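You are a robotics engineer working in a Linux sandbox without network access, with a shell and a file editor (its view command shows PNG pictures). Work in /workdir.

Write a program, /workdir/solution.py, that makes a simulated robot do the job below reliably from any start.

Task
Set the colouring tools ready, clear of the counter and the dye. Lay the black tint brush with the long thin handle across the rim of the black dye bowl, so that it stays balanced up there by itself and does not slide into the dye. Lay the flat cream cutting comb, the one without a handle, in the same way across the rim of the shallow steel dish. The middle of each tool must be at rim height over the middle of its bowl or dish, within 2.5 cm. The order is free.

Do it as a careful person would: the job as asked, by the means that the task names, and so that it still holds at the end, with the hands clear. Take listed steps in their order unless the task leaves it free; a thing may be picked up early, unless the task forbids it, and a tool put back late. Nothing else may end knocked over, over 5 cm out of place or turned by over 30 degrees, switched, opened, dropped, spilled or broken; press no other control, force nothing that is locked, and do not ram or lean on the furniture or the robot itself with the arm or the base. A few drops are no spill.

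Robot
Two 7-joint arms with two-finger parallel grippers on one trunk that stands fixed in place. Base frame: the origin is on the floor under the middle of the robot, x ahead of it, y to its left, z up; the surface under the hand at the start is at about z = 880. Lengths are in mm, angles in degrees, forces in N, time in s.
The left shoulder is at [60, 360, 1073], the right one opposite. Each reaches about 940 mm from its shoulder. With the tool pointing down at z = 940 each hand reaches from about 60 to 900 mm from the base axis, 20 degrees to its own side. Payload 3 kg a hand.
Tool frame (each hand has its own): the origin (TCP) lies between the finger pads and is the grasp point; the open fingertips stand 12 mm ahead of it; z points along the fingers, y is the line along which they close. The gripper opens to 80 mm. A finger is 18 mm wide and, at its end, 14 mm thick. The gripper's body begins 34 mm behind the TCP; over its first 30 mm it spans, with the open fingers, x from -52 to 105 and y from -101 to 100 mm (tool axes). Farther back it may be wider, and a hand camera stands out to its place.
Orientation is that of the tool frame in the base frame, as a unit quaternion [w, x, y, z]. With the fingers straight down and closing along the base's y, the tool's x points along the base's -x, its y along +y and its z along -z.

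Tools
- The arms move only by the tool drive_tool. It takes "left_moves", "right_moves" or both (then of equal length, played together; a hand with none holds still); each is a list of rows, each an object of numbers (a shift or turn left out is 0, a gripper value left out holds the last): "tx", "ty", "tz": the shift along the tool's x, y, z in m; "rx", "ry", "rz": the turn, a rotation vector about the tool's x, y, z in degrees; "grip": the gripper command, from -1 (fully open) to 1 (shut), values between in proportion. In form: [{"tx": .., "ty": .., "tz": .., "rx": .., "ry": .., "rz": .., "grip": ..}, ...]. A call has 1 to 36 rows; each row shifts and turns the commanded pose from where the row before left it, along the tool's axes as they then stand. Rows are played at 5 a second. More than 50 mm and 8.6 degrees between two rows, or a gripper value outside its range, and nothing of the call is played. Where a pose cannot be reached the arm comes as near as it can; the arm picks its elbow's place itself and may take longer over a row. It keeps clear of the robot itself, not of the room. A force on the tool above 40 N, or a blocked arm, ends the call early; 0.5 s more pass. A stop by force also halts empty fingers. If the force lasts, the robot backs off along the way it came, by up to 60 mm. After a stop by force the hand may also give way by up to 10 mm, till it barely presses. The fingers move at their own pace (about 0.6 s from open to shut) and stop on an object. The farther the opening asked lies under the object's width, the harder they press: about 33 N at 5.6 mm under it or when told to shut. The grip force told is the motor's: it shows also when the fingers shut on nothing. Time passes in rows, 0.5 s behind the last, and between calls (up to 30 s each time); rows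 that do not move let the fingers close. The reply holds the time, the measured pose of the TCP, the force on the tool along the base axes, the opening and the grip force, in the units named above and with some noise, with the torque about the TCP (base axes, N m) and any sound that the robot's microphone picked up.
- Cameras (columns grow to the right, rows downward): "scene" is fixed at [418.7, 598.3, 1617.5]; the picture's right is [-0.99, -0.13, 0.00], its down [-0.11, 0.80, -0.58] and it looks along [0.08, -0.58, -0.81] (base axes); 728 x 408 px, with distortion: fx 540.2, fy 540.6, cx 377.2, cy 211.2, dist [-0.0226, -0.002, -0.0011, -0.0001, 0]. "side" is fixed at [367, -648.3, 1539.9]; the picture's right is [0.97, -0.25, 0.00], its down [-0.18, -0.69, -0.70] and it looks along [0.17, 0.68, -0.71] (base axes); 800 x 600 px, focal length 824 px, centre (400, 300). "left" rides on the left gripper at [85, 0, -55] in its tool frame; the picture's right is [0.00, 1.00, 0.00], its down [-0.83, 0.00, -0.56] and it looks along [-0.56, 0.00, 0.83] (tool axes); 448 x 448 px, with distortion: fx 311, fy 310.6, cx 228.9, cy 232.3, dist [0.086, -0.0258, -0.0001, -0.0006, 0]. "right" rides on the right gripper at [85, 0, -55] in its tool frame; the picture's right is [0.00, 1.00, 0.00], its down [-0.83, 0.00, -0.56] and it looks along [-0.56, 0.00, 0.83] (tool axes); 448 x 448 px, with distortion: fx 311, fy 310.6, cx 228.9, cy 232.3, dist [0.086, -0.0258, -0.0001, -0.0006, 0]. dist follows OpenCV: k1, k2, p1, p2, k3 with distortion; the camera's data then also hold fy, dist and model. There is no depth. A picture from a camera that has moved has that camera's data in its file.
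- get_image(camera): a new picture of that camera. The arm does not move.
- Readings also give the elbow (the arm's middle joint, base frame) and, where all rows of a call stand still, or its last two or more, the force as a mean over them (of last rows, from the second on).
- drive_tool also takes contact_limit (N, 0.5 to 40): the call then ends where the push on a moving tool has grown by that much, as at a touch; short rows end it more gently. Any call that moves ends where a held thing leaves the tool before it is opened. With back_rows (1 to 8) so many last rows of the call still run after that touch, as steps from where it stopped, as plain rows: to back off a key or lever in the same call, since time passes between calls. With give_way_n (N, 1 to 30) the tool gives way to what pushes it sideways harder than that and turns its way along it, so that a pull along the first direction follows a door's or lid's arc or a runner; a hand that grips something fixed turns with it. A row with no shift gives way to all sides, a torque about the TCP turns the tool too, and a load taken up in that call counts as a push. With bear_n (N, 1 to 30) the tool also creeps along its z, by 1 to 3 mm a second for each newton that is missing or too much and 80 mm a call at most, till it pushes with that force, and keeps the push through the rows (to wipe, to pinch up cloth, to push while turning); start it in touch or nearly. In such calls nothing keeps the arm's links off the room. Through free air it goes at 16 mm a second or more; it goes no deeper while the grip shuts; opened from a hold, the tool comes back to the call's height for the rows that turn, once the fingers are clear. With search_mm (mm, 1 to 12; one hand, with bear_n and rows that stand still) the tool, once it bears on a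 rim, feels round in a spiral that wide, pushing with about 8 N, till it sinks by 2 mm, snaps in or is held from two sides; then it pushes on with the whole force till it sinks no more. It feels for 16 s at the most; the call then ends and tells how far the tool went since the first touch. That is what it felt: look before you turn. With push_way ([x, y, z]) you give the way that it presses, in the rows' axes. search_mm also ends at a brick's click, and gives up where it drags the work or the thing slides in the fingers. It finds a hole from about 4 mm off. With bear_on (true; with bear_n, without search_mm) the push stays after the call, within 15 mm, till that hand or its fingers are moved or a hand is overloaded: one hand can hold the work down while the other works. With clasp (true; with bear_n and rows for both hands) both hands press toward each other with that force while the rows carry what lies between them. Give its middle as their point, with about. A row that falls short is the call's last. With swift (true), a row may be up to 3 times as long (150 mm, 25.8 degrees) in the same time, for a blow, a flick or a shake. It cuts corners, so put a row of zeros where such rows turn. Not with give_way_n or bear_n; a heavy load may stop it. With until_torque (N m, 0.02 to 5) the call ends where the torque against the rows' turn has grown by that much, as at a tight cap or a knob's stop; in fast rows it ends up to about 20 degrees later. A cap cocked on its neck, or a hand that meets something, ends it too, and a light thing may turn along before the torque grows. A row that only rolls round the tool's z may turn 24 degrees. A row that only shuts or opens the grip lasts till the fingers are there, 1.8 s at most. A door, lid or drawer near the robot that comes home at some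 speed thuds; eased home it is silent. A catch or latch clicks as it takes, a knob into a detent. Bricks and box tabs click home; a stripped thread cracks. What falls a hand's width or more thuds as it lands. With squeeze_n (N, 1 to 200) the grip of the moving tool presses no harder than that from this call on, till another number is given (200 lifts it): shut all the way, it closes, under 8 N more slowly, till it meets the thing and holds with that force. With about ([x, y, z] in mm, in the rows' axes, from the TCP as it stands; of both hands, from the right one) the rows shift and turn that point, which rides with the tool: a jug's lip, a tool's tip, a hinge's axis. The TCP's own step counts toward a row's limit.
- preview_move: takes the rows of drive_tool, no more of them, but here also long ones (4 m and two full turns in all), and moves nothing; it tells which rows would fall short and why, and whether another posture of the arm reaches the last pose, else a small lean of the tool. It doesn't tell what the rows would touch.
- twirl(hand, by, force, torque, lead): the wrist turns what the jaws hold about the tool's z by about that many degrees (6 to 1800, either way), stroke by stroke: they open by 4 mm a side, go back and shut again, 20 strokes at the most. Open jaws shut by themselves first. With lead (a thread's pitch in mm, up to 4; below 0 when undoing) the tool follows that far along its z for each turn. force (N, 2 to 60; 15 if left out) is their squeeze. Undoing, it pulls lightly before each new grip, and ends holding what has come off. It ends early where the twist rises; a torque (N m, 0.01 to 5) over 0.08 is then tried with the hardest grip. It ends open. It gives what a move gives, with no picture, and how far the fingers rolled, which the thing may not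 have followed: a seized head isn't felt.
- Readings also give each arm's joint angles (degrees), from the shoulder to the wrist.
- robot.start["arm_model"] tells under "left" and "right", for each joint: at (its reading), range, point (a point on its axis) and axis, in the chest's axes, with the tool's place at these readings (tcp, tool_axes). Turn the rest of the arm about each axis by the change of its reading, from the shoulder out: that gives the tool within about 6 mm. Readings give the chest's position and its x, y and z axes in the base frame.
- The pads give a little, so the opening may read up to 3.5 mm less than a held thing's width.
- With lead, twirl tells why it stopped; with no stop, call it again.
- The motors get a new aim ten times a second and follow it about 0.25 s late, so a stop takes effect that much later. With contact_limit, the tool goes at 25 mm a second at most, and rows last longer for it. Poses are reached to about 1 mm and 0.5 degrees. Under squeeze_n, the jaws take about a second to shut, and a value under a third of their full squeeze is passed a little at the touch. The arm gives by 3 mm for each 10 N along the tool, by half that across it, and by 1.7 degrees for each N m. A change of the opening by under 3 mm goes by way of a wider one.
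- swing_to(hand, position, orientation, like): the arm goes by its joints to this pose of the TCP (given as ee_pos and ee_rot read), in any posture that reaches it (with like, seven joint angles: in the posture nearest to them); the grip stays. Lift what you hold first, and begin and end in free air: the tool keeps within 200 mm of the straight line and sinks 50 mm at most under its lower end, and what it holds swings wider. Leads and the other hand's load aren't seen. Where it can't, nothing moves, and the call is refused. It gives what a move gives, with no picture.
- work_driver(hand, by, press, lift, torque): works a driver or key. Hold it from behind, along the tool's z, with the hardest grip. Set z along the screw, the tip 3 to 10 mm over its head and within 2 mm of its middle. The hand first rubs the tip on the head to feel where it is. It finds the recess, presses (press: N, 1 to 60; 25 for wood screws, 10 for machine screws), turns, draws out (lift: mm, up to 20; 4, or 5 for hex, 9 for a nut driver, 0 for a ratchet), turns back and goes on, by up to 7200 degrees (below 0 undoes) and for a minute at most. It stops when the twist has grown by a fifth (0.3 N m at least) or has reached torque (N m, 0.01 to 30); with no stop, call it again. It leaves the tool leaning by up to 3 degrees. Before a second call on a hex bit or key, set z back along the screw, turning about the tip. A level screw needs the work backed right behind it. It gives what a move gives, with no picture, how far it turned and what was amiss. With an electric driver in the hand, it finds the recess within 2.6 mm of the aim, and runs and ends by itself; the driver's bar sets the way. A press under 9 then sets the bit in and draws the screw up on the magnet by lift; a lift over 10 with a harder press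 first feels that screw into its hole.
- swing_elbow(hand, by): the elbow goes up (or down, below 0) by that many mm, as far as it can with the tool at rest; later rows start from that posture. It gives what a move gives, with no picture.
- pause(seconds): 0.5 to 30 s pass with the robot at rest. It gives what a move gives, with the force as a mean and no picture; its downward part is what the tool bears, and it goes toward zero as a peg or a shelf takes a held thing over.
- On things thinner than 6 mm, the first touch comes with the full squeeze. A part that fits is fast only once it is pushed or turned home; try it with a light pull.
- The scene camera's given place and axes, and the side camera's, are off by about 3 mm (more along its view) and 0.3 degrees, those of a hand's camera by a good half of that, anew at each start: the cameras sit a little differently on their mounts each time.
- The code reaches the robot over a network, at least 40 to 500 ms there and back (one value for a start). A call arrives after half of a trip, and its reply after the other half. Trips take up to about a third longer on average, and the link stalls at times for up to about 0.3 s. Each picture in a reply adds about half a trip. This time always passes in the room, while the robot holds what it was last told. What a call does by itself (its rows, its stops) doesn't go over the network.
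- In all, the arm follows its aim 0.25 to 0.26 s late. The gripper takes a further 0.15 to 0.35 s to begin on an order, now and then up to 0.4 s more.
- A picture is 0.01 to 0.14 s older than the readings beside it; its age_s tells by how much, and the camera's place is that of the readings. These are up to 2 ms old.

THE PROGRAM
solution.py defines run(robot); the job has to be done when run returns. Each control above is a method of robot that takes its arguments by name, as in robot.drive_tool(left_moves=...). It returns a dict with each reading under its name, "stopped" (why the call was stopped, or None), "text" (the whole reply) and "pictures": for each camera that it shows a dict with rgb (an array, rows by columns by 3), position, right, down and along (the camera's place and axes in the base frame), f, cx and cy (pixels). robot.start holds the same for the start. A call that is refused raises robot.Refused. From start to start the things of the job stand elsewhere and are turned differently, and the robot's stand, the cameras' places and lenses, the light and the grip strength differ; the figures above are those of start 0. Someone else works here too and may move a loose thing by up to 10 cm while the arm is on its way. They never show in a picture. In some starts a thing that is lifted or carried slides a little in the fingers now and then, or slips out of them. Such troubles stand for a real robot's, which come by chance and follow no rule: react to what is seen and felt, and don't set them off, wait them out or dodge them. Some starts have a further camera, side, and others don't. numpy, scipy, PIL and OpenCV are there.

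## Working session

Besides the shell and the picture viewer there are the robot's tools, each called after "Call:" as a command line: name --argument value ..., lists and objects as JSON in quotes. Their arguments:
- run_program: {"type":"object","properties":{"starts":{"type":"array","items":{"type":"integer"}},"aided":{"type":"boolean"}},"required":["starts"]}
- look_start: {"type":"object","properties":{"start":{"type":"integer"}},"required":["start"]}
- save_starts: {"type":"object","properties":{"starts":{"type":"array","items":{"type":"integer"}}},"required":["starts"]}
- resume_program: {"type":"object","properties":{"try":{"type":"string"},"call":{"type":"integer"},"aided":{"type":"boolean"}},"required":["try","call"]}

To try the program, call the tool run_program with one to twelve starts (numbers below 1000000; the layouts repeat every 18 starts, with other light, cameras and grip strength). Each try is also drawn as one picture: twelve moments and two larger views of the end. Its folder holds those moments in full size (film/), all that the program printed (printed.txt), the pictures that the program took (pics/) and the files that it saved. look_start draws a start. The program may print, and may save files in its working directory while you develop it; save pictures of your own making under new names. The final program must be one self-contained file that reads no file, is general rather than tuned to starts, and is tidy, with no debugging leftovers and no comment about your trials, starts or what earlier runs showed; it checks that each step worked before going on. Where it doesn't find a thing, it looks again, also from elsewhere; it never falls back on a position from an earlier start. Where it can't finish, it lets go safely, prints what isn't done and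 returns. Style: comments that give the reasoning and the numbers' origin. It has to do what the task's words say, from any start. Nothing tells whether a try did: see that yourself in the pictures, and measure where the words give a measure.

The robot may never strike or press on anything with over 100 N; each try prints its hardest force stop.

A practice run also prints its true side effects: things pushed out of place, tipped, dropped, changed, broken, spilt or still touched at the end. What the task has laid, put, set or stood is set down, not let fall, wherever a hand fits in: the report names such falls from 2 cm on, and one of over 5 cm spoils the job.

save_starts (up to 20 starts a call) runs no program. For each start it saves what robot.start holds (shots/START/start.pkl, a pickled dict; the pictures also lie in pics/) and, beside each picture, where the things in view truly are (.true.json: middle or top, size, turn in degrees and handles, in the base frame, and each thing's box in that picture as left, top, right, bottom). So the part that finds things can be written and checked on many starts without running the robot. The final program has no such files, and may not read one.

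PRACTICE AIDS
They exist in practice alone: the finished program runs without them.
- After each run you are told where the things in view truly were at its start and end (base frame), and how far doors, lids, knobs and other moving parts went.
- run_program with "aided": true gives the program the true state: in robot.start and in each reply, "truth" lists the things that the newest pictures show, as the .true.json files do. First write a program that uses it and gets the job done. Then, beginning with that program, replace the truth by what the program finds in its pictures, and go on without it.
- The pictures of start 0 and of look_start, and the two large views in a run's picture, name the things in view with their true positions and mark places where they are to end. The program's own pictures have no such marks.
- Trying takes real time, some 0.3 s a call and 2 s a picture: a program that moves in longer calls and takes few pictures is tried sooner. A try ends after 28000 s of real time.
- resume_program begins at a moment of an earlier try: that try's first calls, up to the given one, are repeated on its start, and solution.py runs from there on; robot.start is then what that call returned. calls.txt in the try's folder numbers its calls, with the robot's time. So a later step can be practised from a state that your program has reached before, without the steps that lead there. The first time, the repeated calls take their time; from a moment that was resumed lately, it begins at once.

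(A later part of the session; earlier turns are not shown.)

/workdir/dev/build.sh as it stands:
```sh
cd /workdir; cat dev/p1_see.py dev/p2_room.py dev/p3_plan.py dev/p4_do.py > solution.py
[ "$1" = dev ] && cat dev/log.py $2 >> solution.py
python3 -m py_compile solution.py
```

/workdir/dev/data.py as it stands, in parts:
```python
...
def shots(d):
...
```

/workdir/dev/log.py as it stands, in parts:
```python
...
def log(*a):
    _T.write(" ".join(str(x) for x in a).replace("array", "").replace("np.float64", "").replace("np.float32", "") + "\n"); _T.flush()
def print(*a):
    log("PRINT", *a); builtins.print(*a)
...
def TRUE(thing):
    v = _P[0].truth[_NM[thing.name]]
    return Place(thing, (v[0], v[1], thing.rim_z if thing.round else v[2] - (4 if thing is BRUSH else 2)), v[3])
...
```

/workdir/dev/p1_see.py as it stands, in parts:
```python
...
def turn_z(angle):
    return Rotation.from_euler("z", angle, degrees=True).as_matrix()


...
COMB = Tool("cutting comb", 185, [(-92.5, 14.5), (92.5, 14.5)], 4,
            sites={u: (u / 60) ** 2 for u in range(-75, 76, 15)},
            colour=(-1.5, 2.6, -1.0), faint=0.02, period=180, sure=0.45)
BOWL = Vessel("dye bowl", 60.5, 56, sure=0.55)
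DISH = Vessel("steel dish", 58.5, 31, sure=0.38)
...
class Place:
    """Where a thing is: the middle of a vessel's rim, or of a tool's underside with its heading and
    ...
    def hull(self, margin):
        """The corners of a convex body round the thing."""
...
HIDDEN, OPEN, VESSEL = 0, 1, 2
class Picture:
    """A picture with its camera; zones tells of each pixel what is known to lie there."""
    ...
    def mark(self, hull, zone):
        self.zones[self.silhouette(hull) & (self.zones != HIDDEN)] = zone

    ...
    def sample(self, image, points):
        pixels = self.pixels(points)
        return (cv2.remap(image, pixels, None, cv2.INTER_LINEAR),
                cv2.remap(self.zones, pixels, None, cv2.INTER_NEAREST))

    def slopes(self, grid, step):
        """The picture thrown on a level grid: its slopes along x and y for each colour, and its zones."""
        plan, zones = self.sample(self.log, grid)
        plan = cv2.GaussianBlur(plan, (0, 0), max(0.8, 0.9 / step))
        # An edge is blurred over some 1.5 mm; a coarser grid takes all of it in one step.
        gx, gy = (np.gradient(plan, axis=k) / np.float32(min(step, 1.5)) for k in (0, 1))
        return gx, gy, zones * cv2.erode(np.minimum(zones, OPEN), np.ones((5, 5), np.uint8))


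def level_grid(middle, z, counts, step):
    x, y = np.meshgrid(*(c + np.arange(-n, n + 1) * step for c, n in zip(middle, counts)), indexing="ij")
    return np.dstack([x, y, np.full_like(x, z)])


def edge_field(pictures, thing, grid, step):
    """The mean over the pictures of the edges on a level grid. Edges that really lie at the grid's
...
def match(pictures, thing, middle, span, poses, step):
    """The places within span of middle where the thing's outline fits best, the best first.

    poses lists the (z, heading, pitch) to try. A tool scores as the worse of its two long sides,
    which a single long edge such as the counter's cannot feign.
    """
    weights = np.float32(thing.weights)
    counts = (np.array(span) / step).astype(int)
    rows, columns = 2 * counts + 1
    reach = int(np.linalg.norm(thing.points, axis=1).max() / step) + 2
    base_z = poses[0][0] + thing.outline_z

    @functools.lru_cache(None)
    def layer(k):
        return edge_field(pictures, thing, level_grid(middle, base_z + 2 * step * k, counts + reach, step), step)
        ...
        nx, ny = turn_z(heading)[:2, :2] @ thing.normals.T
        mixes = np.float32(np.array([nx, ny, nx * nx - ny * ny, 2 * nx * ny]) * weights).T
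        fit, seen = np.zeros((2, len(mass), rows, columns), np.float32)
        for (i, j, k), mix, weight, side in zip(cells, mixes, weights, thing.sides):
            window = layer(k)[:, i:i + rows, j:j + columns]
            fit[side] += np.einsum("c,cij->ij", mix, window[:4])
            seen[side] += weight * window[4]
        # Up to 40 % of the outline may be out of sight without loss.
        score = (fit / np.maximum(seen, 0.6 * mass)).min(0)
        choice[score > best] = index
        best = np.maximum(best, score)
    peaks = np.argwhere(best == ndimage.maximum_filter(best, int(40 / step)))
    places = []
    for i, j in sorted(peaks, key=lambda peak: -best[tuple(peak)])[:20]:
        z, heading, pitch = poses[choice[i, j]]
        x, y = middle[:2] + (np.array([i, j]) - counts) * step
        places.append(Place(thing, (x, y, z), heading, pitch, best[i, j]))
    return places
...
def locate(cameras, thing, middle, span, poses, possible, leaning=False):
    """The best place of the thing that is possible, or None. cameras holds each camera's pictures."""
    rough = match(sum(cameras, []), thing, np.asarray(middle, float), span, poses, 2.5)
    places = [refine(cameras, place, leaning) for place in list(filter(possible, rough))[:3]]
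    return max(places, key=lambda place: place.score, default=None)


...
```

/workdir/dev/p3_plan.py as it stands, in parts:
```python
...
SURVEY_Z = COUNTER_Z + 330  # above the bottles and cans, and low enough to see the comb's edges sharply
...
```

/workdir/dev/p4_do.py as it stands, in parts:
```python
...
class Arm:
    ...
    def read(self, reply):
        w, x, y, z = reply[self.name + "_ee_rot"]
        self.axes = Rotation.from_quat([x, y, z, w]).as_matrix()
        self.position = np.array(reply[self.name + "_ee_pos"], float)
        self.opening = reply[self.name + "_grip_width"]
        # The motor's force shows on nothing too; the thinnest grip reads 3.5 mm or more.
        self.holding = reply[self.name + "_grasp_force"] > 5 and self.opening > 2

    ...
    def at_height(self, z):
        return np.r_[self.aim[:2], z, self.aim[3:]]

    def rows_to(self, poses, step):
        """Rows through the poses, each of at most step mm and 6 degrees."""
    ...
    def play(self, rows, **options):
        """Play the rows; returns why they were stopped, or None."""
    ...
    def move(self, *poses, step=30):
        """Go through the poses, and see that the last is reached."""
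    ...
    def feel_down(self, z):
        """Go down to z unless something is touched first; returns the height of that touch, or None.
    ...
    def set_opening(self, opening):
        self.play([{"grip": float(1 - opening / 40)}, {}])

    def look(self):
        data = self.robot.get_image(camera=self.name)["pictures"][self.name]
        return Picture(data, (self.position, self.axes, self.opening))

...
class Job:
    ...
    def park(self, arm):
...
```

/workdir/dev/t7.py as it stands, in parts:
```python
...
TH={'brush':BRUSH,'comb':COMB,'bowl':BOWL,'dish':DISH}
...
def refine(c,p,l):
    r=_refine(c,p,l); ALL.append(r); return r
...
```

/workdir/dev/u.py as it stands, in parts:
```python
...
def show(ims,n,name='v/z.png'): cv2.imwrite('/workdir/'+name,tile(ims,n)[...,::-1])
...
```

```bash
cd /workdir
python3 - <<'E'
import pickle,numpy as np
for s in (61,70,46):
  st,L=pickle.load(open(f'runs/010_start{s}/log.pkl','rb'))
  print(s,st['left_joint angles'],st['right_joint angles'])
  last={}
  for n,name,k,r in L:
    if name=='drive_tool' and n<500:
      for h,sg in(('left',1),('right',-1)):
        if h+'_moves' in k and len(k[h+'_moves'])>2 and np.linalg.norm(np.array(r[h+'_ee_pos'])-[480,400*sg,1210])<12: print('  ',n,h,r[h+'_joint angles'],r[h+'_elbow']) if h=='left' or s!=61 else 0
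print([ (j['range']) for j in st['arm_model']['left']['joints']] if 'joints' in st['arm_model']['left'] else st['arm_model']['left']['range'])
E
cat dev/data.py dev/t7.py dev/u.py
```

```text
61 [6.4, -4.3, 6.8, 111.3, 0.5, 72.9, 13.0] [5.1, -6.9, 2.4, 121.9, 0.3, 65.0, 7.3]
   2 left [-0.6, -24.8, -4.2, 123.9, -1.7, 80.8, -4.1] [4.1, 361.4, 1396.1]
   19 left [1.2, -24.4, -5.9, 122.9, -2.2, 81.8, -4.2] [6.6, 369.8, 1396.2]
   48 left [12.8, -26.4, -14.8, 123.8, -6.7, 81.7, 0.3] [-3.0, 398.0, 1394.1]
   66 left [15.5, -25.8, -17.0, 123.0, -7.2, 81.9, 0.9] [2.3, 404.0, 1392.8]
   95 left [21.7, -27.6, -21.5, 123.6, -10.0, 82.3, 3.4] [-2.3, 415.9, 1387.1]
   110 left [21.7, -27.2, -21.8, 124.2, -9.6, 81.6, 3.6] [-1.0, 418.0, 1388.9]
   155 left [21.8, -27.3, -21.8, 123.4, -9.6, 82.3, 3.4] [0.0, 416.3, 1388.9]
   173 left [25.0, -27.9, -24.4, 123.5, -11.2, 82.3, 4.7] [3.2, 425.2, 1387.1]
   199 left [29.6, -29.6, -27.7, 123.9, -13.0, 82.8, 6.6] [-0.1, 438.7, 1382.8]
   215 left [29.1, -28.6, -27.6, 123.7, -12.5, 82.4, 6.2] [3.0, 434.1, 1385.9]
   264 left [50.6, -36.3, -41.9, 122.3, -23.3, 86.9, 16.1] [14.8, 505.1, 1364.0]
   284 left [56.1, -39.6, -45.1, 122.2, -26.5, 88.5, 18.9] [20.9, 520.0, 1354.1]
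   313 left [65.6, -47.3, -49.1, 122.2, -33.5, 92.3, 25.6] [37.3, 565.2, 1326.2]
   328 left [65.7, -46.6, -49.1, 121.5, -33.2, 92.9, 25.4] [37.8, 560.8, 1327.9]
   392 left [69.5, -50.3, -50.3, 121.3, -36.5, 94.8, 28.0] [48.4, 578.1, 1313.9]
   432 left [69.3, -49.7, -50.1, 121.2, -36.3, 94.8, 27.9] [43.8, 575.9, 1317.1]
   451 left [72.8, -51.3, -51.4, 120.0, -37.6, 96.5, 29.6] [54.2, 583.3, 1311.3]
   483 left [88.9, -70.8, -50.6, 119.0, -51.2, 111.1, 42.6] [117.6, 640.7, 1225.3]
70 [9.8, -8.0, 6.3, 112.5, 0.9, 75.5, 15.9] [3.2, -11.3, 4.8, 126.4, 1.0, 64.9, 7.4]
   2 left [2.0, -25.3, -6.1, 124.2, -2.5, 81.0, -3.2] [-1.4, 371.0, 1395.8]
   4 right [-1.3, -25.1, -3.2, 123.9, -1.3, 81.1, -4.1] [0.1, -362.6, 1394.7]
   17 left [3.4, -25.1, -7.2, 123.8, -2.8, 81.2, -2.8] [0.3, 373.7, 1395.6]
   30 right [0.7, -25.1, -5.0, 123.7, -2.0, 81.6, -3.6] [0.9, -366.9, 1393.4]
   39 left [3.2, -24.9, -7.1, 123.3, -3.1, 81.5, -3.1] [2.1, 376.0, 1392.9]
   42 right [0.5, -25.4, -5.1, 124.2, -2.1, 81.2, -3.7] [-3.8, -367.9, 1393.1]
   56 left [4.3, -25.1, -8.2, 123.4, -3.3, 81.9, -3.0] [2.1, 374.4, 1392.8]
   70 right [2.4, -25.3, -6.2, 124.1, -2.4, 81.1, -2.9] [1.5, -369.3, 1393.3]
   91 left [-15.7, -25.2, 8.0, 123.9, 3.7, 81.1, -9.0] [5.4, 332.4, 1393.2]
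   94 right [1.6, -25.5, -5.5, 124.0, -2.6, 81.2, -2.7] [-2.3, -371.3, 1391.5]
   109 left [-13.6, -24.5, 6.4, 122.9, 2.8, 81.8, -8.3] [6.8, 337.2, 1396.6]
   122 right [3.1, -25.5, -7.0, 123.9, -3.1, 81.4, -2.7] [-0.8, -374.7, 1394.6]
   134 left [-10.9, -24.8, 4.5, 123.3, 1.7, 81.7, -7.1] [3.4, 345.1, 1395.9]
   136 right [2.7, -25.3, -6.7, 124.0, -2.7, 81.0, -2.8] [2.6, -371.6, 1392.9]
   151 left [-9.8, -24.9, 3.4, 123.7, 1.5, 81.8, -7.0] [1.8, 343.1, 1394.1]
   164 right [6.1, -25.1, -9.6, 123.5, -4.0, 81.7, -1.8] [1.2, -379.1, 1396.1]
   178 left [-5.7, -24.9, 0.1, 123.7, 0.2, 81.5, -5.5] [1.8, 354.2, 1394.0]
   191 left [-4.8, -24.7, -0.7, 123.2, 0.0, 81.8, -5.2] [2.8, 354.4, 1398.6]
   204 right [10.8, -25.6, -13.1, 123.8, -5.6, 81.5, -0.5] [-0.3, -390.2, 1391.6]
   218 right [9.9, -25.3, -12.2, 123.2, -5.0, 81.9, -0.2] [1.1, -388.6, 1391.3]
   231 left [-4.3, -25.4, -0.8, 124.1, -0.2, 81.2, -4.9] [1.3, 355.3, 1394.3]
   233 right [9.4, -25.1, -12.0, 123.1, -5.4, 81.9, -0.7] [2.1, -387.8, 1391.8]
   249 left [-1.7, -25.1, -3.1, 123.8, -1.4, 81.3, -4.2] [2.2, 363.5, 1391.6]
   262 right [11.6, -25.6, -13.9, 123.5, -5.9, 81.7, -0.3] [-0.2, -391.0, 1390.8]
   276 left [2.6, -25.4, -6.3, 124.0, -2.7, 81.1, -2.5] [1.1, 371.9, 1393.1]
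   289 left [1.7, -25.1, -5.9, 123.7, -2.4, 81.4, -3.3] [2.0, 370.5, 1393.6]
   304 right [16.1, -26.4, -17.4, 124.0, -7.5, 81.1, 1.5] [-1.3, -402.6, 1392.4]
   319 right [15.4, -26.3, -16.4, 123.7, -7.4, 81.7, 1.7] [-1.1, -401.3, 1390.8]
   342 left [0.9, -25.7, -4.9, 124.2, -2.0, 81.3, -2.9] [-2.7, 366.7, 1393.5]
   345 right [11.4, -25.8, -13.5, 123.6, -5.8, 81.6, 0.3] [-2.3, -393.7, 1390.5]
   360 left [2.5, -25.1, -6.5, 123.4, -2.8, 81.6, -3.2] [1.0, 372.9, 1390.4]
   373 right [13.7, -26.2, -15.5, 123.7, -6.5, 81.8, 0.5] [0.3, -396.6, 1392.8]
46 [11.6, -16.9, 8.6, 126.8, 2.6, 69.9, 18.9] [9.3, -26.8, 6.1, 139.6, 3.0, 67.1, 13.6]
   2 left [3.1, -25.0, -6.7, 123.7, -2.7, 81.2, -2.7] [1.7, 375.9, 1395.3]
   4 right [2.7, -25.2, -6.7, 123.9, -2.7, 81.2, -3.0] [0.7, -373.5, 1393.2]
   17 left [4.2, -25.0, -7.9, 123.4, -3.3, 81.6, -2.6] [1.2, 376.1, 1395.1]
   30 right [3.9, -24.7, -7.7, 123.3, -3.2, 81.4, -2.4] [0.6, -376.8, 1390.5]
   52 left [21.1, -27.1, -21.6, 123.8, -9.4, 81.6, 2.5] [1.4, 415.6, 1388.2]
   55 right [3.7, -25.0, -7.4, 123.3, -3.1, 81.9, -2.4] [2.5, -374.5, 1393.1]
   69 left [24.8, -27.5, -24.5, 123.2, -10.8, 82.6, 3.9] [5.1, 423.5, 1388.9]
   82 right [6.9, -25.3, -10.1, 123.6, -4.2, 81.6, -1.9] [-1.7, -381.3, 1394.4]
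   102 left [24.1, -28.1, -23.6, 123.8, -10.7, 82.5, 4.7] [0.3, 423.3, 1385.9]
   104 right [7.0, -24.9, -10.2, 123.2, -4.3, 81.8, -1.5] [1.7, -381.6, 1393.5]
   120 left [28.4, -28.1, -26.9, 122.8, -12.2, 82.9, 5.6] [3.7, 432.9, 1383.1]
   133 right [10.8, -24.6, -13.0, 122.4, -5.5, 82.2, -0.6] [6.7, -388.2, 1393.7]
[[-164.0, 164.0], [-99.0, 99.0], [-164.0, 164.0], [6.0, 174.0], [-164.0, 164.0], [-33.0, 179.0], [-209.0, 119.0]]
# collects pictures with truth and arm state from logs
import sys,pickle,glob,numpy as np
from scipy.spatial.transform import Rotation
NM={'tint brush':'brush','cutting comb':'comb','tint bowl':'bowl','coin dish':'dish'}
def shots(d):
    start,L=pickle.load(open(d+'/log.pkl','rb')); last=start; T={}; out=[]
    for n,name,k,r in L:
        if 'left_ee_pos' in r: last=r
        for t in r.get('truth',[]):
            if t['name'] in NM: T[NM[t['name']]]=np.array(t['centre']+[t['yaw'],t['tilt']])
        if name=='get_image':
            H={}
            for h in('left','right'):
                w,x,y,z=last[h+'_ee_rot']; H[h]=(np.array(last[h+'_ee_pos']),Rotation.from_quat([x,y,z,w]).as_matrix(),last[h+'_grip_width'])
            out.append(dict(n=n,cam=k['camera'],data=r['pictures'][k['camera']],hands=H,T=dict(T),run=d))
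    return out
def surveys(d):
    S=[s for s in shots(d) if s['cam'] in s['hands'] and abs(s['hands'][s['cam']][0][2]-1210)<6 and abs(s['hands'][s['cam']][1][0,1])<.03 and s['hands'][s['cam']][1][2,0]>0.03]
    return [S[i:i+12] for i in range(0,len(S)-11,12)]
import sys,time; sys.path.insert(0,'dev')
from data import *
import u
exec(''.join(open(f'dev/{f}.py').read() for f in('p1_see','p2_room')))
def mk(d,w=80):
    y=d['right']; x=-0.827*d['down']-0.5621*d['along']; z=np.cross(x,y); R=np.stack([x,y,z],1)
    return Picture(d,(d['position']-R@[85,0,-55],R,w))
TH={'brush':BRUSH,'comb':COMB,'bowl':BOWL,'dish':DISH}
def get(spec):
    d,k=spec.split(':'); d='runs/'+d
    if '003_' in d:
        V,T=u.survey(d); return [[mk(p) for p in V[c]] for c in V],{NM[k]:np.array(t['centre']+[t['yaw'],t['tilt']]) for k,t in T.items() if k in NM}
    S=surveys(d); s=sum([S[int(i)] for i in k.split(',')],[])
    return [[Picture(x['data'],x['hands'][c]) for x in s if x['cam']==c] for c in('left','right')],s[-1]['T']
def pairs(cams): return [(a,b) for row in cams for a,b in zip(row,row[1:]) if np.linalg.norm(a.position-b.position)<90]
_refine=refine; ALL=[]
def refine(c,p,l):
    r=_refine(c,p,l); ALL.append(r); return r
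def report(spec,room,T):
    o=spec
    for n,th in TH.items():
        t=T[n]; p=room.places.get(th)
        def false(q):
            d=(q.position-t[:3])@turn_z(t[3]); return np.hypot(*d[:2])>20 if th.round else not(abs(d[0])<190 and abs(d[1])<45)
        f=max([q.score for q in ALL if q.thing is th and false(q)],default=0)
        if p is None: o+=f' | {n} NONE/{f:.2f}'; continue
        o+=' | %s %.2f/%.2f e%.0f'%(n,p.score,f,np.linalg.norm((p.position-t[:3])[:2]))
        if not th.round: o+=' z%.0f h%.0f'%(p.position[2]+(4 if th is BRUSH else 2)-t[2],(p.heading-t[3]+th.period/2)%th.period-th.period/2)+('R' if t[2]>900 else '')+(' p%.0f/%.0f'%(p.pitch,t[4]) if p.pitch or t[4]>1 else '')
    ALL.clear(); return o
if __name__=='__main__':
  for spec in sys.argv[1:]:
    cams,T=get(spec); t=time.time(); room=Room(pairs(cams)); room.find_things(cams,{})
    print(report(spec,room,T),'%.0fs'%(time.time()-t),flush=True)
import numpy as np, cv2, pickle, json, glob
def project(cam,P):
    d=np.asarray(P,float)-cam['position']; z=d@cam['along']; x=d@cam['right']/z; y=d@cam['down']/z
    k=cam.get('dist',np.zeros(5)); r2=x*x+y*y; g=1+k[0]*r2+k[1]*r2*r2+k[4]*r2**3
    xd=x*g+2*k[2]*x*y+k[3]*(r2+2*x*x); yd=y*g+k[2]*(r2+2*y*y)+2*k[3]*x*y
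    return np.stack([cam['f']*xd+cam['cx'],cam.get('fy',cam['f'])*yd+cam['cy']],-1)
def survey(d):
    L=pickle.load(open(d+'/log.pkl','rb'))
    V={'left':[],'right':[]}; T={}
    for tag,c,r in L:
        if tag=='survey':
            V[c].append(r['pictures'][c])
            for t in r.get('truth',[]): T[t['name']+('' if t['name'] not in('lid','handled comb') else str(t['centre'][1]))]=t
    return V,T
def tile(ims,n):
    h=max(i.shape[0] for i in ims); w=max(i.shape[1] for i in ims)
    o=[]
    for i in ims:
        if i.ndim==2: i=np.dstack([i]*3)
        o.append(cv2.copyMakeBorder(i.astype('u1'),0,h-i.shape[0],0,w-i.shape[1],0))
    while len(o)%n: o.append(np.zeros_like(o[0]))
    return np.vstack([np.hstack(o[i:i+n]) for i in range(0,len(o),n)])
def show(ims,n,name='v/z.png'): cv2.imwrite('/workdir/'+name,tile(ims,n)[...,::-1])
def calls(d): return pickle.load(open(d+'/log.pkl','rb'))[1]
def pic(L,n):
    e=[e for e in L if e[0]==n][0]; return e[3]['pictures'][e[2]['camera']]
```

```bash
cd /workdir && cat > dev/t12.py <<'E'
# comb on dish: look at pictures and the parts of the score.  t12.py run n_last
import sys; sys.path.insert(0,'dev'); sys.argv,A=sys.argv[:1],sys.argv[1:]
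exec(open('dev/t7.py').read().split("if __name__")[0])
def last12(d,n):
    S=[s for s in shots('runs/'+d) if s['n']<=n and s['cam'] in s['hands'] and abs(s['hands'][s['cam']][0][2]-1210)<6 and abs(s['hands'][s['cam']][0][0]-550)<8 and abs(s['hands'][s['cam']][1][0,1])<.03 and s['hands'][s['cam']][1][2,0]>0.03][-12:]
    return [[Picture(x['data'],x['hands'][c]) for x in S if x['cam']==c] for c in('left','right')],S[-1]['T']
if __name__=='__main__':
  ims=[]
  for spec in A:
    d,n=spec.split(':'); cams,T=last12(d,int(n)); t=T['comb']
    dish=Place(DISH,[*T['dish'][:2],911])
    for p in sum(cams,[]): p.mark(dish.hull(2),VESSEL)
    grid=level_grid(t[:2],914,(130,130),0.9)
    for p in (cams[0][-1],cams[0][-3],cams[1][-1]): ims.append(p.sample(p.rgb,grid)[0][::-1,::-1])
    f=edge_field(cams[0],COMB,grid,0.9)[:,::-1,::-1]
    ims.append(np.clip(128+127*np.dstack([f[0],f[1],0*f[0]]),0,255)); ims.append(np.clip(128+127*np.dstack([f[2],f[3],0*f[0]]),0,255))
    pl=Place(COMB,[*t[:2],911],t[3]); print(spec,[round(float(refine([c],pl,False).score),2) for c in cams])
  u.show(ims,5)
E
OMP_NUM_THREADS=1 python3 dev/t12.py 010_start61:297 010_start57:180 010_start70:125 010_start50:175
```

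```text
010_start61:297 [0.39, 0.4]
010_start57:180 [0.52, 0.5]
010_start70:125 [0.62, 0.62]
010_start50:175 [0.74, 0.78]
```

View /workdir/v/z.png

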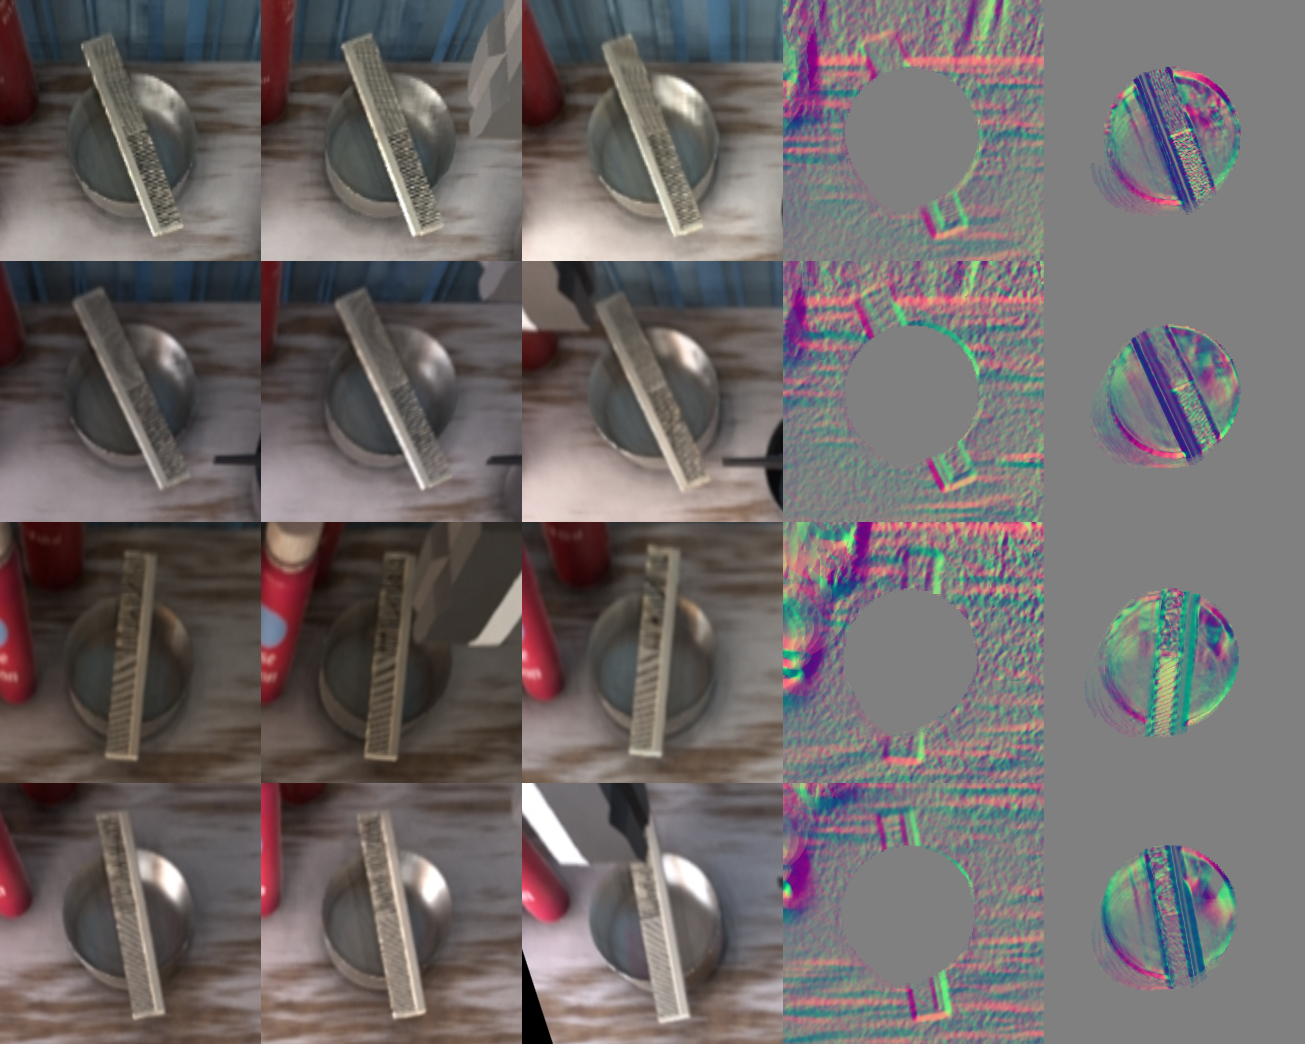

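```bash
cd /workdir && cat > dev/t13.py <<'E'
# true/false scores of tools on rims over logged surveys
import sys; sys.path.insert(0,'dev'); sys.argv,A=sys.argv[:1],sys.argv[1:]
exec(open('dev/t7.py').read().split("if __name__")[0])
def main_surveys(d):
    S=[s for s in shots(d) if s['cam'] in s['hands'] and abs(s['hands'][s['cam']][0][2]-1210)<6 and abs(s['hands'][s['cam']][0][0]-550)<8 and abs(s['hands'][s['cam']][1][0,1])<.03 and s['hands'][s['cam']][1][2,0]>0.03]
    return [S[i:i+12] for i in range(0,len(S)-11,12)]
if __name__=='__main__':
  for d in sorted(glob.glob('runs/00[68]_*')+glob.glob('runs/010_*'))[int(A[0])::2]:
    done=set()
    for s in main_surveys(d):
        T=s[-1]['T']; key=(T['comb'][2]>900,T['brush'][2]>900)
        if key in done: continue
        done.add(key)
        cams=[[Picture(x['data'],x['hands'][c]) for x in s if x['cam']==c] for c in('left','right')]
        rims=[Place(th,[*T[n][:2],th.rim_z]) for n,th in(('dish',DISH),('bowl',BOWL))]
        for p in sum(cams,[]):
            for r in rims: p.mark(r.hull(2),VESSEL)
        o=d[5:]
        for n in('comb','brush'):
            for r in rims:
                p=locate(cams,TH[n],r.position,(55,55),[(r.position[2],h,0) for h in np.arange(0,TH[n].period,3.)],lambda p:True)
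                true=np.linalg.norm(T[n][:3]-r.position)<30
                o+=' %s/%s %s %.2f'%(n,r.thing.name[-4:],'T' if true else 'F',p.score)+(' e%.0f'%np.linalg.norm((p.position-T[n][:3])[:2]) if true else '')+' |'
        print(o,flush=True)
E
export OMP_NUM_THREADS=1; python3 dev/t13.py 0 > v/a.txt & python3 dev/t13.py 1 > v/b.txt; wait; cat > dev/sum13.py <<'E'
import re,collections
D=collections.defaultdict(list)
for l in list(open('v/a.txt'))+list(open('v/b.txt')):
    for k,t,s,e in re.findall(r'(\w+/\w+) ([TF]) ([-\d.]+)(?: e(\d+))?',l): D[k,t].append((float(s),e))
for k,v in sorted(D.items()): v.sort(); print(k,len(v),[x[0] for x in (v[:8] if k[1]=='T' else v[-8:])],'maxerr',max(int(x[1] or 0) for x in v))
E
python3 dev/sum13.py
```

```text
('brush/bowl', 'F') 46 [0.28, 0.29, 0.29, 0.29, 0.31, 0.32, 0.32, 0.36] maxerr 0
('brush/bowl', 'T') 22 [0.51, 0.55, 0.61, 0.61, 0.61, 0.63, 0.63, 0.63] maxerr 6
('brush/dish', 'F') 68 [0.43, 0.44, 0.44, 0.44, 0.45, 0.45, 0.46, 0.47] maxerr 0
('comb/bowl', 'F') 68 [0.32, 0.32, 0.33, 0.34, 0.35, 0.35, 0.37, 0.37] maxerr 0
('comb/dish', 'F') 27 [0.27, 0.28, 0.29, 0.29, 0.3, 0.32, 0.33, 0.46] maxerr 0
('comb/dish', 'T') 41 [0.41, 0.51, 0.51, 0.51, 0.53, 0.54, 0.55, 0.59] maxerr 35
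```

```bash
cd /workdir && grep -hE 'comb/dish F 0.4|comb/dish T [0-9.]+ e[1-9][0-9]|comb/dish T 0.4' v/a.txt v/b.txt; cp dev/p1_see.py dev/old/p1_010.py; sed -i 's|max(0.8, 0.9 / step))|max(0.8, 1.4 / step))|' dev/p1_see.py; export OMP_NUM_THREADS=1; python3 dev/t13.py 0 > v/a.txt & python3 dev/t13.py 1 > v/b.txt; wait; python3 dev/sum13.py
```

```text
010_start61 comb/dish T 0.41 e35 | comb/bowl F 0.19 | brush/dish F 0.40 | brush/bowl F 0.24 |
008_start57 comb/dish F 0.46 | comb/bowl F 0.21 | brush/dish F 0.28 | brush/bowl F 0.32 |
('brush/bowl', 'F') 46 [0.3, 0.3, 0.3, 0.31, 0.33, 0.33, 0.34, 0.37] maxerr 0
('brush/bowl', 'T') 22 [0.47, 0.54, 0.61, 0.61, 0.61, 0.62, 0.62, 0.62] maxerr 7
('brush/dish', 'F') 68 [0.43, 0.43, 0.43, 0.44, 0.44, 0.45, 0.45, 0.45] maxerr 0
('comb/bowl', 'F') 68 [0.32, 0.33, 0.33, 0.34, 0.34, 0.35, 0.36, 0.39] maxerr 0
('comb/dish', 'F') 27 [0.27, 0.28, 0.28, 0.29, 0.3, 0.31, 0.31, 0.47] maxerr 0
('comb/dish', 'T') 41 [0.4, 0.5, 0.51, 0.51, 0.51, 0.52, 0.53, 0.58] maxerr 35
```

```bash
cd /workdir && cp dev/old/p1_010.py dev/p1_see.py; sed -i 's|score = (fit / np.maximum(seen, 0.6 \* mass)).min(0)|score = (fit / np.maximum(seen, 0.6 * mass)).mean(0)|' dev/p1_see.py; export OMP_NUM_THREADS=1; python3 dev/t13.py 0 > v/a.txt & python3 dev/t13.py 1 > v/b.txt; wait; python3 dev/sum13.py; grep -hE 'comb/dish F 0.[4-9]|comb/dish T [0-9.]+ e[1-9][0-9]|comb/dish T 0.[45]' v/a.txt v/b.txt; cp dev/old/p1_010.py dev/p1_see.py
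```

```text
('brush/bowl', 'F') 46 [0.39, 0.39, 0.4, 0.41, 0.41, 0.42, 0.43, 0.46] maxerr 0
('brush/bowl', 'T') 22 [0.53, 0.58, 0.64, 0.64, 0.64, 0.64, 0.66, 0.66] maxerr 8
('brush/dish', 'F') 68 [0.44, 0.44, 0.45, 0.46, 0.47, 0.47, 0.48, 0.49] maxerr 0
('comb/bowl', 'F') 68 [0.41, 0.41, 0.42, 0.42, 0.43, 0.43, 0.43, 0.47] maxerr 0
('comb/dish', 'F') 27 [0.32, 0.32, 0.34, 0.34, 0.35, 0.35, 0.35, 0.44] maxerr 0
('comb/dish', 'T') 41 [0.53, 0.57, 0.58, 0.59, 0.59, 0.6, 0.6, 0.63] maxerr 7
008_start43 comb/dish T 0.59 e4 | comb/bowl F 0.25 | brush/dish F 0.41 | brush/bowl F 0.29 |
010_start61 comb/dish T 0.53 e6 | comb/bowl F 0.22 | brush/dish F 0.42 | brush/bowl F 0.28 |
008_start53 comb/dish T 0.59 e4 | comb/bowl F 0.29 | brush/dish F 0.38 | brush/bowl F 0.27 |
008_start57 comb/dish F 0.44 | comb/bowl F 0.28 | brush/dish F 0.36 | brush/bowl F 0.31 |
010_start71 comb/dish T 0.57 e4 | comb/bowl F 0.21 | brush/dish F 0.37 | brush/bowl F 0.25 |
010_start71 comb/dish T 0.58 e4 | comb/bowl F 0.39 | brush/dish F 0.37 | brush/bowl T 0.70 e2 |
```

```bash
cd /workdir && python3 - <<'E'
p='dev/p1_see.py'; s=open(p).read()
s=s.replace("""    poses lists the (z, heading, pitch) to try. A tool scores as the worse of its two long sides,
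    which a single long edge such as the counter's cannot feign.
""","""    poses lists the (z, heading, pitch) to try. A tool scores as the worse of its two long sides,
    which a single long edge such as the counter's cannot feign. Only the comb on its dish scores as
    their mean, since its toothed side shows poorly against the steel.
""")
s=s.replace("""        score = (fit / np.maximum(seen, 0.6 * mass)).min(0)
""","""        sides = fit / np.maximum(seen, 0.6 * mass)
        score = sides.mean(0) if (thing, z, pitch) == (COMB, DISH.rim_z, 0) else sides.min(0)
""")
open(p,'w').write(s)
E
cat > dev/x4.py <<'E'
def _run(robot):
    job = Job(robot); arm = job.arms[0]
    for a in job.arms: job.park(a)
    r = robot.swing_elbow(hand="left", by=-60); log("elbow down", r["left_joint angles"], r["left_elbow"], r["left_ee_pos"], r["time"], r["stopped"])
    r = robot.swing_elbow(hand="left", by=200); log("elbow up", r["left_joint angles"], r["left_elbow"], r["left_ee_pos"], r["time"], r["stopped"], r["text"][:200])
    r = robot.swing_elbow(hand="left", by=200); log("elbow up", r["left_joint angles"], r["left_elbow"], r["left_ee_pos"], r["time"], r["stopped"], r["text"][:200])
    r = robot.swing_elbow(hand="left", by=-60); log("elbow down", r["left_joint angles"], r["left_elbow"], r["left_ee_pos"], r["time"], r["stopped"])
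    r = robot.swing_to(hand="left", position=[480, 400, 1210], orientation=[0, 0, 1, 0], like=robot.start["left_joint angles"]); log("swing_to", r["left_joint angles"], r["left_elbow"], r["left_ee_pos"], r["time"], r["stopped"], r["text"][:200])
    arm.read(r); arm.aim = arm.pose(); arm.move(arm.rest)
    arm.move(np.array([520, 250, SURVEY_Z, 0, 0])); arm.look()
    arm.set_opening(0)
    for site, tilt, force, d in ((0, 0, 4, (-40, 0, 0)), (60, -20, 4, (40, 0, 0)), (-60, -10, 2, (-40, 0, 0)), (0, -20, 8, (30, 20, 15)), (-75, 0, 0, (-30, 0, 0))):
        robot.get_image(camera="scene"); arm.look()
        place = TRUE(COMB); p = place.position + place.axes @ [site, 0, 0]; yaw = (place.heading + 180) % 180 - 90
        lean = np.radians(tilt)
        tcp = np.r_[p[:2], 884] + turn_z(yaw) @ [12 * np.sin(lean), 0, 12 * np.cos(lean) + 9 * abs(np.sin(lean))]
        pose = np.r_[tcp, yaw, tilt]
        arm.move(pose + [0, 0, 60, 0, 0]); touch = arm.feel_down(tcp[2] - 6)
        log("SITE", site, tilt, force, d, "touch", touch and touch - tcp[2], "from", place.position, place.heading)
        goal = arm.aim + [d[0], d[1], 0, d[2], 0]
        if force: arm.play([{}] * 5 + arm.rows_to([goal], 5) + [{}], bear_n=force)
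        else:
            arm.move(arm.at_height(arm.aim[2] - 1.8)); arm.play(arm.rows_to([goal - [0, 0, 1.8, 0, 0]], 5))
        arm.aim = arm.pose()
        arm.move(arm.at_height(arm.aim[2] + 100)); robot.get_image(camera="scene"); arm.look()
        after = TRUE(COMB); log("MOVED", after.position + after.axes @ [site, 0, 0] - p, after.heading - place.heading)
    job.park(arm)
E
sh dev/build.sh dev dev/x4.py
```

```text
(no output)
```

Call:
run_program --starts '[46]' --aided true

```text
start 46: the program ran to its end; ended at 121 s after 73 calls; force stops 2, the hardest at 40 N; side effects: comb cutting on the floor; tint brush lies in tint bowl, not on its rim; comb cutting was dropped, not set down; cutting comb was let fall 86 cm into its place; picture: runs/011_start46/film.png
truly, at the start (base frame, mm): tint brush middle [600.0, -230.0, 884.0], turned -90.0 degrees; tint bowl middle [730.0, -180.0, 908.0], turned -90.0 degrees; cutting comb middle [534.0, 197.0, 882.0], turned -78.0 degrees; coin dish middle [716.0, -29.0, 895.0], turned 170.0 degrees; power strip switch middle [479.0, -317.0, 849.0], turned to 14.0 degrees (shut -14.0, open 14.0); phone charger middle [456.0, -357.0, 838.0], turned -90.0 degrees; pomade lid middle [779.0, 235.0, 1071.0], turned -90.0 degrees; orange hair clip jaw middle [589.0, 52.0, 892.0], turned to -0.0 degrees (shut 0.0, open 30.0); pomade tin middle [779.0, 235.0, 1057.0], turned -90.0 degrees; lid middle [765.0, 154.0, 1004.0], turned -124.0 degrees; hair clip middle [590.0, 50.0, 881.0], turned -65.0 degrees; tin lid middle [785.0, 244.0, 1037.0], turned -122.0 degrees; power adapter middle [459.0, -414.0, 848.0], turned -90.0 degrees; alum stick middle [808.0, 288.0, 1056.0], turned -90.0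 degrees; lotion bottle middle [765.0, 154.0, 944.0], turned -124.0 degrees; lamp plug middle [463.0, -468.0, 850.0], turned -90.0 degrees
truly, at the end (base frame, mm): tint brush middle [600.0, -230.0, 884.0], turned -90.0 degrees; tint bowl middle [730.0, -180.0, 908.0], turned -90.0 degrees; cutting comb middle [511.0, 204.0, 2.0], turned -64.0 degrees; coin dish middle [716.0, -29.0, 895.0], turned 170.0 degrees; black hair clipper switch middle [590.0, 534.0, 920.0], slid to -0.0 (shut 0.0, open 9.0); black hair clipper middle [600.0, 482.0, 900.0], turned -170.0 degrees; black hair clipper taper lever middle [631.0, 464.0, 907.0], turned to -0.0 degrees (shut 0.0, open 50.0); power adapter middle [459.0, -414.0, 848.0], turned -90.0 degrees; lamp plug middle [463.0, -468.0, 850.0], turned -90.0 degrees; pomade lid middle [779.0, 235.0, 1071.0], turned -90.0 degrees; power strip switch middle [479.0, -317.0, 849.0], turned to 14.0 degrees (shut -14.0, open 14.0); phone charger middle [456.0, -357.0, 838.0], turned -90.0 degrees; pomade tin middle [779.0, 235.0, 1057.0], turned -90.0 degrees; alum stick middle [808.0, 288.0, 1056.0], turned -90.0 degrees; tin lid middle [785.0, 244.0, 1037.0], turned -122.0 degrees; clipper oil bottle middle [778.0, 386.0, 949.0], turned -119.0 degrees
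truly, parts that move: power strip switch turns from -14 (shut) to 14 (open) degrees: 14 at the start, 14 to 14 on the way, 14 at the end; orange hair clip jaw turns from 0 (shut) to 30 (open) degrees: -0 at the start, -0 to -0 on the way, -0 at the end; black hair clipper taper lever turns from 0 (shut) to 50 (open) degrees: -0 at the start, -0 to -0 on the way, -0 at the end; shallow plywood drawer slides from 0 (shut) to 260 (open) mm: 0 at the start, 0 to 0 on the way, 0 at the end; black hair clipper switch slides from 0 (shut) to 9 (open) mm: -0 at the start, -0 to -0 on the way, -0 at the end
```

```bash
cd /workdir && cut -c1-330 runs/011_start46/log.txt | grep -v ' n1 '
```

```text
   #1 t1.6 left n5 [494.6, 193.2, 1209.4] F [-0.1, 0.4, -0.5] w 80.1 0.1  
   #2 t3.6 left n7 [479.8, 398.1, 1210.7] F [-0.8, -0.5, -0.8] w 80.1 0.0  
   #3 t5.6 right n7 [449.6, -247.7, 1209.3] F [-0.9, -0.3, -0.1] w 79.9 0.0  
   #4 t7.4 right n6 [479.3, -400.1, 1210.4] F [0.5, 0.2, 1.1] w 79.9 0.1  
elbow down [63.4, -44.4, -48.0, 121.5, -31.4, 91.5, 24.1] [34.7, 548.9, 1335.1] [480.2, 397.9, 1210.5] 9.5 None
elbow up [15.1, -26.1, -16.3, 123.5, -7.1, 81.8, 1.4] [1.3, 401.6, 1393.9] [480.0, 397.9, 1210.5] 11.4 None time: 11.4
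left_ee_pos: [480.0, 397.9, 1210.5]
left_ee_rot: [0.0, 0.0, 1.0, 0.0]
left_ft_force: [-0.6, 0.4, 0.2]
left_torque: [0.03, 0.01, 0.02]
left_grip_width: 80.1
left_grasp_force: 0.0
left_joint 
elbow up [15.2, -26.2, -16.3, 123.5, -7.2, 81.8, 1.5] [1.3, 401.6, 1393.9] [479.9, 398.0, 1210.7] 12.3 None time: 12.3
left_ee_pos: [479.9, 398.0, 1210.7]
left_ee_rot: [0.0, 0.0, 1.0, 0.0]
left_ft_force: [0.2, 0.0, 0.7]
left_torque: [-0.02, 0.01, 0.02]
left_grip_width: 80.1
left_grasp_force: 0.0
left_joint 
elbow down [63.5, -44.5, -48.1, 121.5, -31.5, 91.5, 24.2] [32.7, 550.9, 1337.1] [480.2, 397.9, 1210.5] 14.2 None
swing_to [2.5, -25.0, -6.4, 123.6, -2.8, 81.3, -3.0] [-0.1, 372.2, 1392.7] [480.1, 399.8, 1210.0] 16.7 None time: 16.7
left_ee_pos: [480.1, 399.8, 1210.0]
left_ee_rot: [-0.001, 0.002, 1.0, 0.001]
left_ft_force: [-0.2, 0.4, -0.6]
left_torque: [0.02, -0.04, 0.01]
left_grip_width: 80.1
left_grasp_force: 0.0
le
   #11 t19.3 left n6 [519.3, 249.7, 1209.1] F [-0.2, -0.1, -0.8] w 80.1 0.1  
   #13 t21.6 left n2 [519.3, 249.9, 1209.2] F [-0.1, 0.6, 0.2] w 0.0 17.7  
   #16 t24.3 left n9 [536.3, 196.2, 956.9] F [0.1, -0.2, 0.2] w 0.0 17.2  
   #17 t27.3 left n12 [535.4, 197.5, 912.2] F [-0.2, 0.0, -0.2] w 0.0 17.4  
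   #18 t33.4 left n36 [536.3, 197.2, 896.2] F [-0.2, -0.1, 0.8] w 0.0 17.7 stopped in row 27 (left hand): TOUCH 
SITE 0 0 4 (-40, 0, 0) touch 0.20000000000004547 from [534. 197. 880.] -78.0
   #20 t37.8 left n15 [495.8, 197.7, 894.1] F [-0.5, -0.4, 0.5] w 0.0 17.5  ['heard: thud']
   TRUTH #20 cutting comb [473. 199.  34. -81.  37.]
   #21 t39.2 left n4 [495.0, 197.3, 995.3] F [1.2, -0.3, -0.5] w 0.0 17.4  
   TRUTH #21 cutting comb [511. 204.   2. -64. 180.]
MOVED [ -23.    7. -880.] 14.0
   #26 t41.4 left n5 [532.1, 147.7, 959.8] F [0.1, -0.3, -0.2] w 0.0 17.3  
   #27 t44.2 left n11 [533.5, 147.9, 914.3] F [-0.1, -0.4, -0.8] w 0.0 17.2  
   #28 t51.4 left n36 [534.1, 147.7, 894.8] F [-0.1, 0.0, -0.1] w 0.0 17.3 stopped in row 33 (left hand): TOUCH 
SITE 60 -20 4 (40, 0, 0) touch -3.55449273936199 from [511. 204.   0.] -64.0
   #32 t56.1 left n15 [543.7, 147.7, 894.8] F [-0.2, 0.2, 0.2] w 11.5 2.4 stopped in row 9 (left hand): the force on the tool passed its limit at 40 N (the readings 
   #33 t57.5 left n4 [542.4, 146.5, 993.4] F [0.6, 0.2, -0.3] w 0.0 0.0  
MOVED [0. 0. 0.] 0.0
   #38 t59.6 left n5 [482.5, 256.7, 957.4] F [0.1, 0.1, 0.0] w 0.0 0.0  
   #39 t62.6 left n12 [482.8, 257.4, 912.2] F [0.5, -0.4, 0.1] w 0.0 0.0  
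   #40 t70.5 left n36 [483.4, 256.9, 891.1] F [0.0, 0.2, -0.1] w 0.0 0.0  
SITE -60 -10 2 (-40, 0, 0) touch None from [511. 204.   0.] -64.0
   #44 t76.5 left n15 [444.9, 257.8, 882.4] F [-0.1, -0.3, 0.6] w 0.0 0.1  
   #45 t77.9 left n4 [444.9, 259.0, 982.0] F [0.8, -0.3, -0.6] w 0.0 0.1  
MOVED [0. 0. 0.] 0.0
   #50 t79.7 left n3 [507.3, 203.2, 955.6] F [-1.2, -0.2, -0.6] w 0.0 0.1  
   #51 t82.5 left n11 [506.6, 203.0, 913.0] F [-0.9, 0.8, -0.1] w 0.0 0.1  
   #52 t89.7 left n36 [507.3, 203.4, 893.7] F [-0.1, 0.1, -1.0] w 0.0 0.2 stopped in row 33 (left hand): TOUCH 
SITE 0 -20 8 (30, 20, 15) touch -4.654492739361899 from [511. 204.   0.] -64.0
   #54 t92.8 left n14 [515.0, 207.5, 894.6] F [-0.3, -0.1, 0.2] w 0.0 0.0 stopped in row 9 (left hand): the force on the tool passed its limit at 40 N (the readings 
   #55 t94.1 left n4 [513.6, 208.7, 994.6] F [0.9, -0.1, 0.3] w 0.0 0.1  
MOVED [0. 0. 0.] 0.0
   #60 t96.2 left n4 [478.8, 273.1, 955.6] F [0.4, 0.1, 0.1] w 0.0 0.1  
   #61 t99.2 left n12 [478.3, 270.9, 910.4] F [0.4, -0.2, -0.5] w 0.0 0.0  
   #62 t107.0 left n36 [477.6, 271.0, 888.9] F [0.2, 0.0, -0.4] w 0.0 0.0  
SITE -75 0 0 (-30, 0, 0) touch None from [511. 204.   0.] -64.0
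   #67 t112.1 left n7 [447.2, 271.0, 889.1] F [-0.3, 0.0, 0.5] w 0.0 0.0  
   #68 t113.5 left n4 [445.5, 270.8, 988.1] F [-0.1, 0.6, 0.0] w 0.0 0.1  
MOVED [0. 0. 0.] 0.0
   #71 t117.5 left n15 [445.7, 272.5, 1208.8] F [0.5, 0.5, -0.8] w 0.0 0.1  
   #72 t119.1 left n5 [479.9, 400.5, 1210.6] F [0.3, 0.0, -1.4] w 0.0 0.1  
   #73 t120.7 left n2 [479.8, 400.1, 1210.7] F [0.2, 0.2, 0.7] w 79.9 0.0  
real time 78.10571336746216
```

```bash
cd /workdir; python3 - <<'E'
s=open('dev/x4.py').read()
s='\n'.join(l for l in s.split('\n') if 'robot.swing' not in l and 'arm.read(r)' not in l)
s=s.replace("((0, 0, 4, (-40, 0, 0)), (60, -20, 4, (40, 0, 0)), (-60, -10, 2, (-40, 0, 0)), (0, -20, 8, (30, 20, 15)), (-75, 0, 0, (-30, 0, 0)))","((0, 0, 4, (-40, 0, 0)), (60, -20, 4, (30, 0, 0)), (-60, -10, 2, (-40, 0, 0)), (0, -20, 8, (30, 20, 15)), (-75, 0, 0, (-30, 0, 0)), (0, -20, 0, (30, 0, -15)), (0, 0, 3, (0, 40, 0)))")
open('dev/x4.py','w').write(s)
E
sh dev/build.sh dev dev/x4.py
```

```text
(no output)
```

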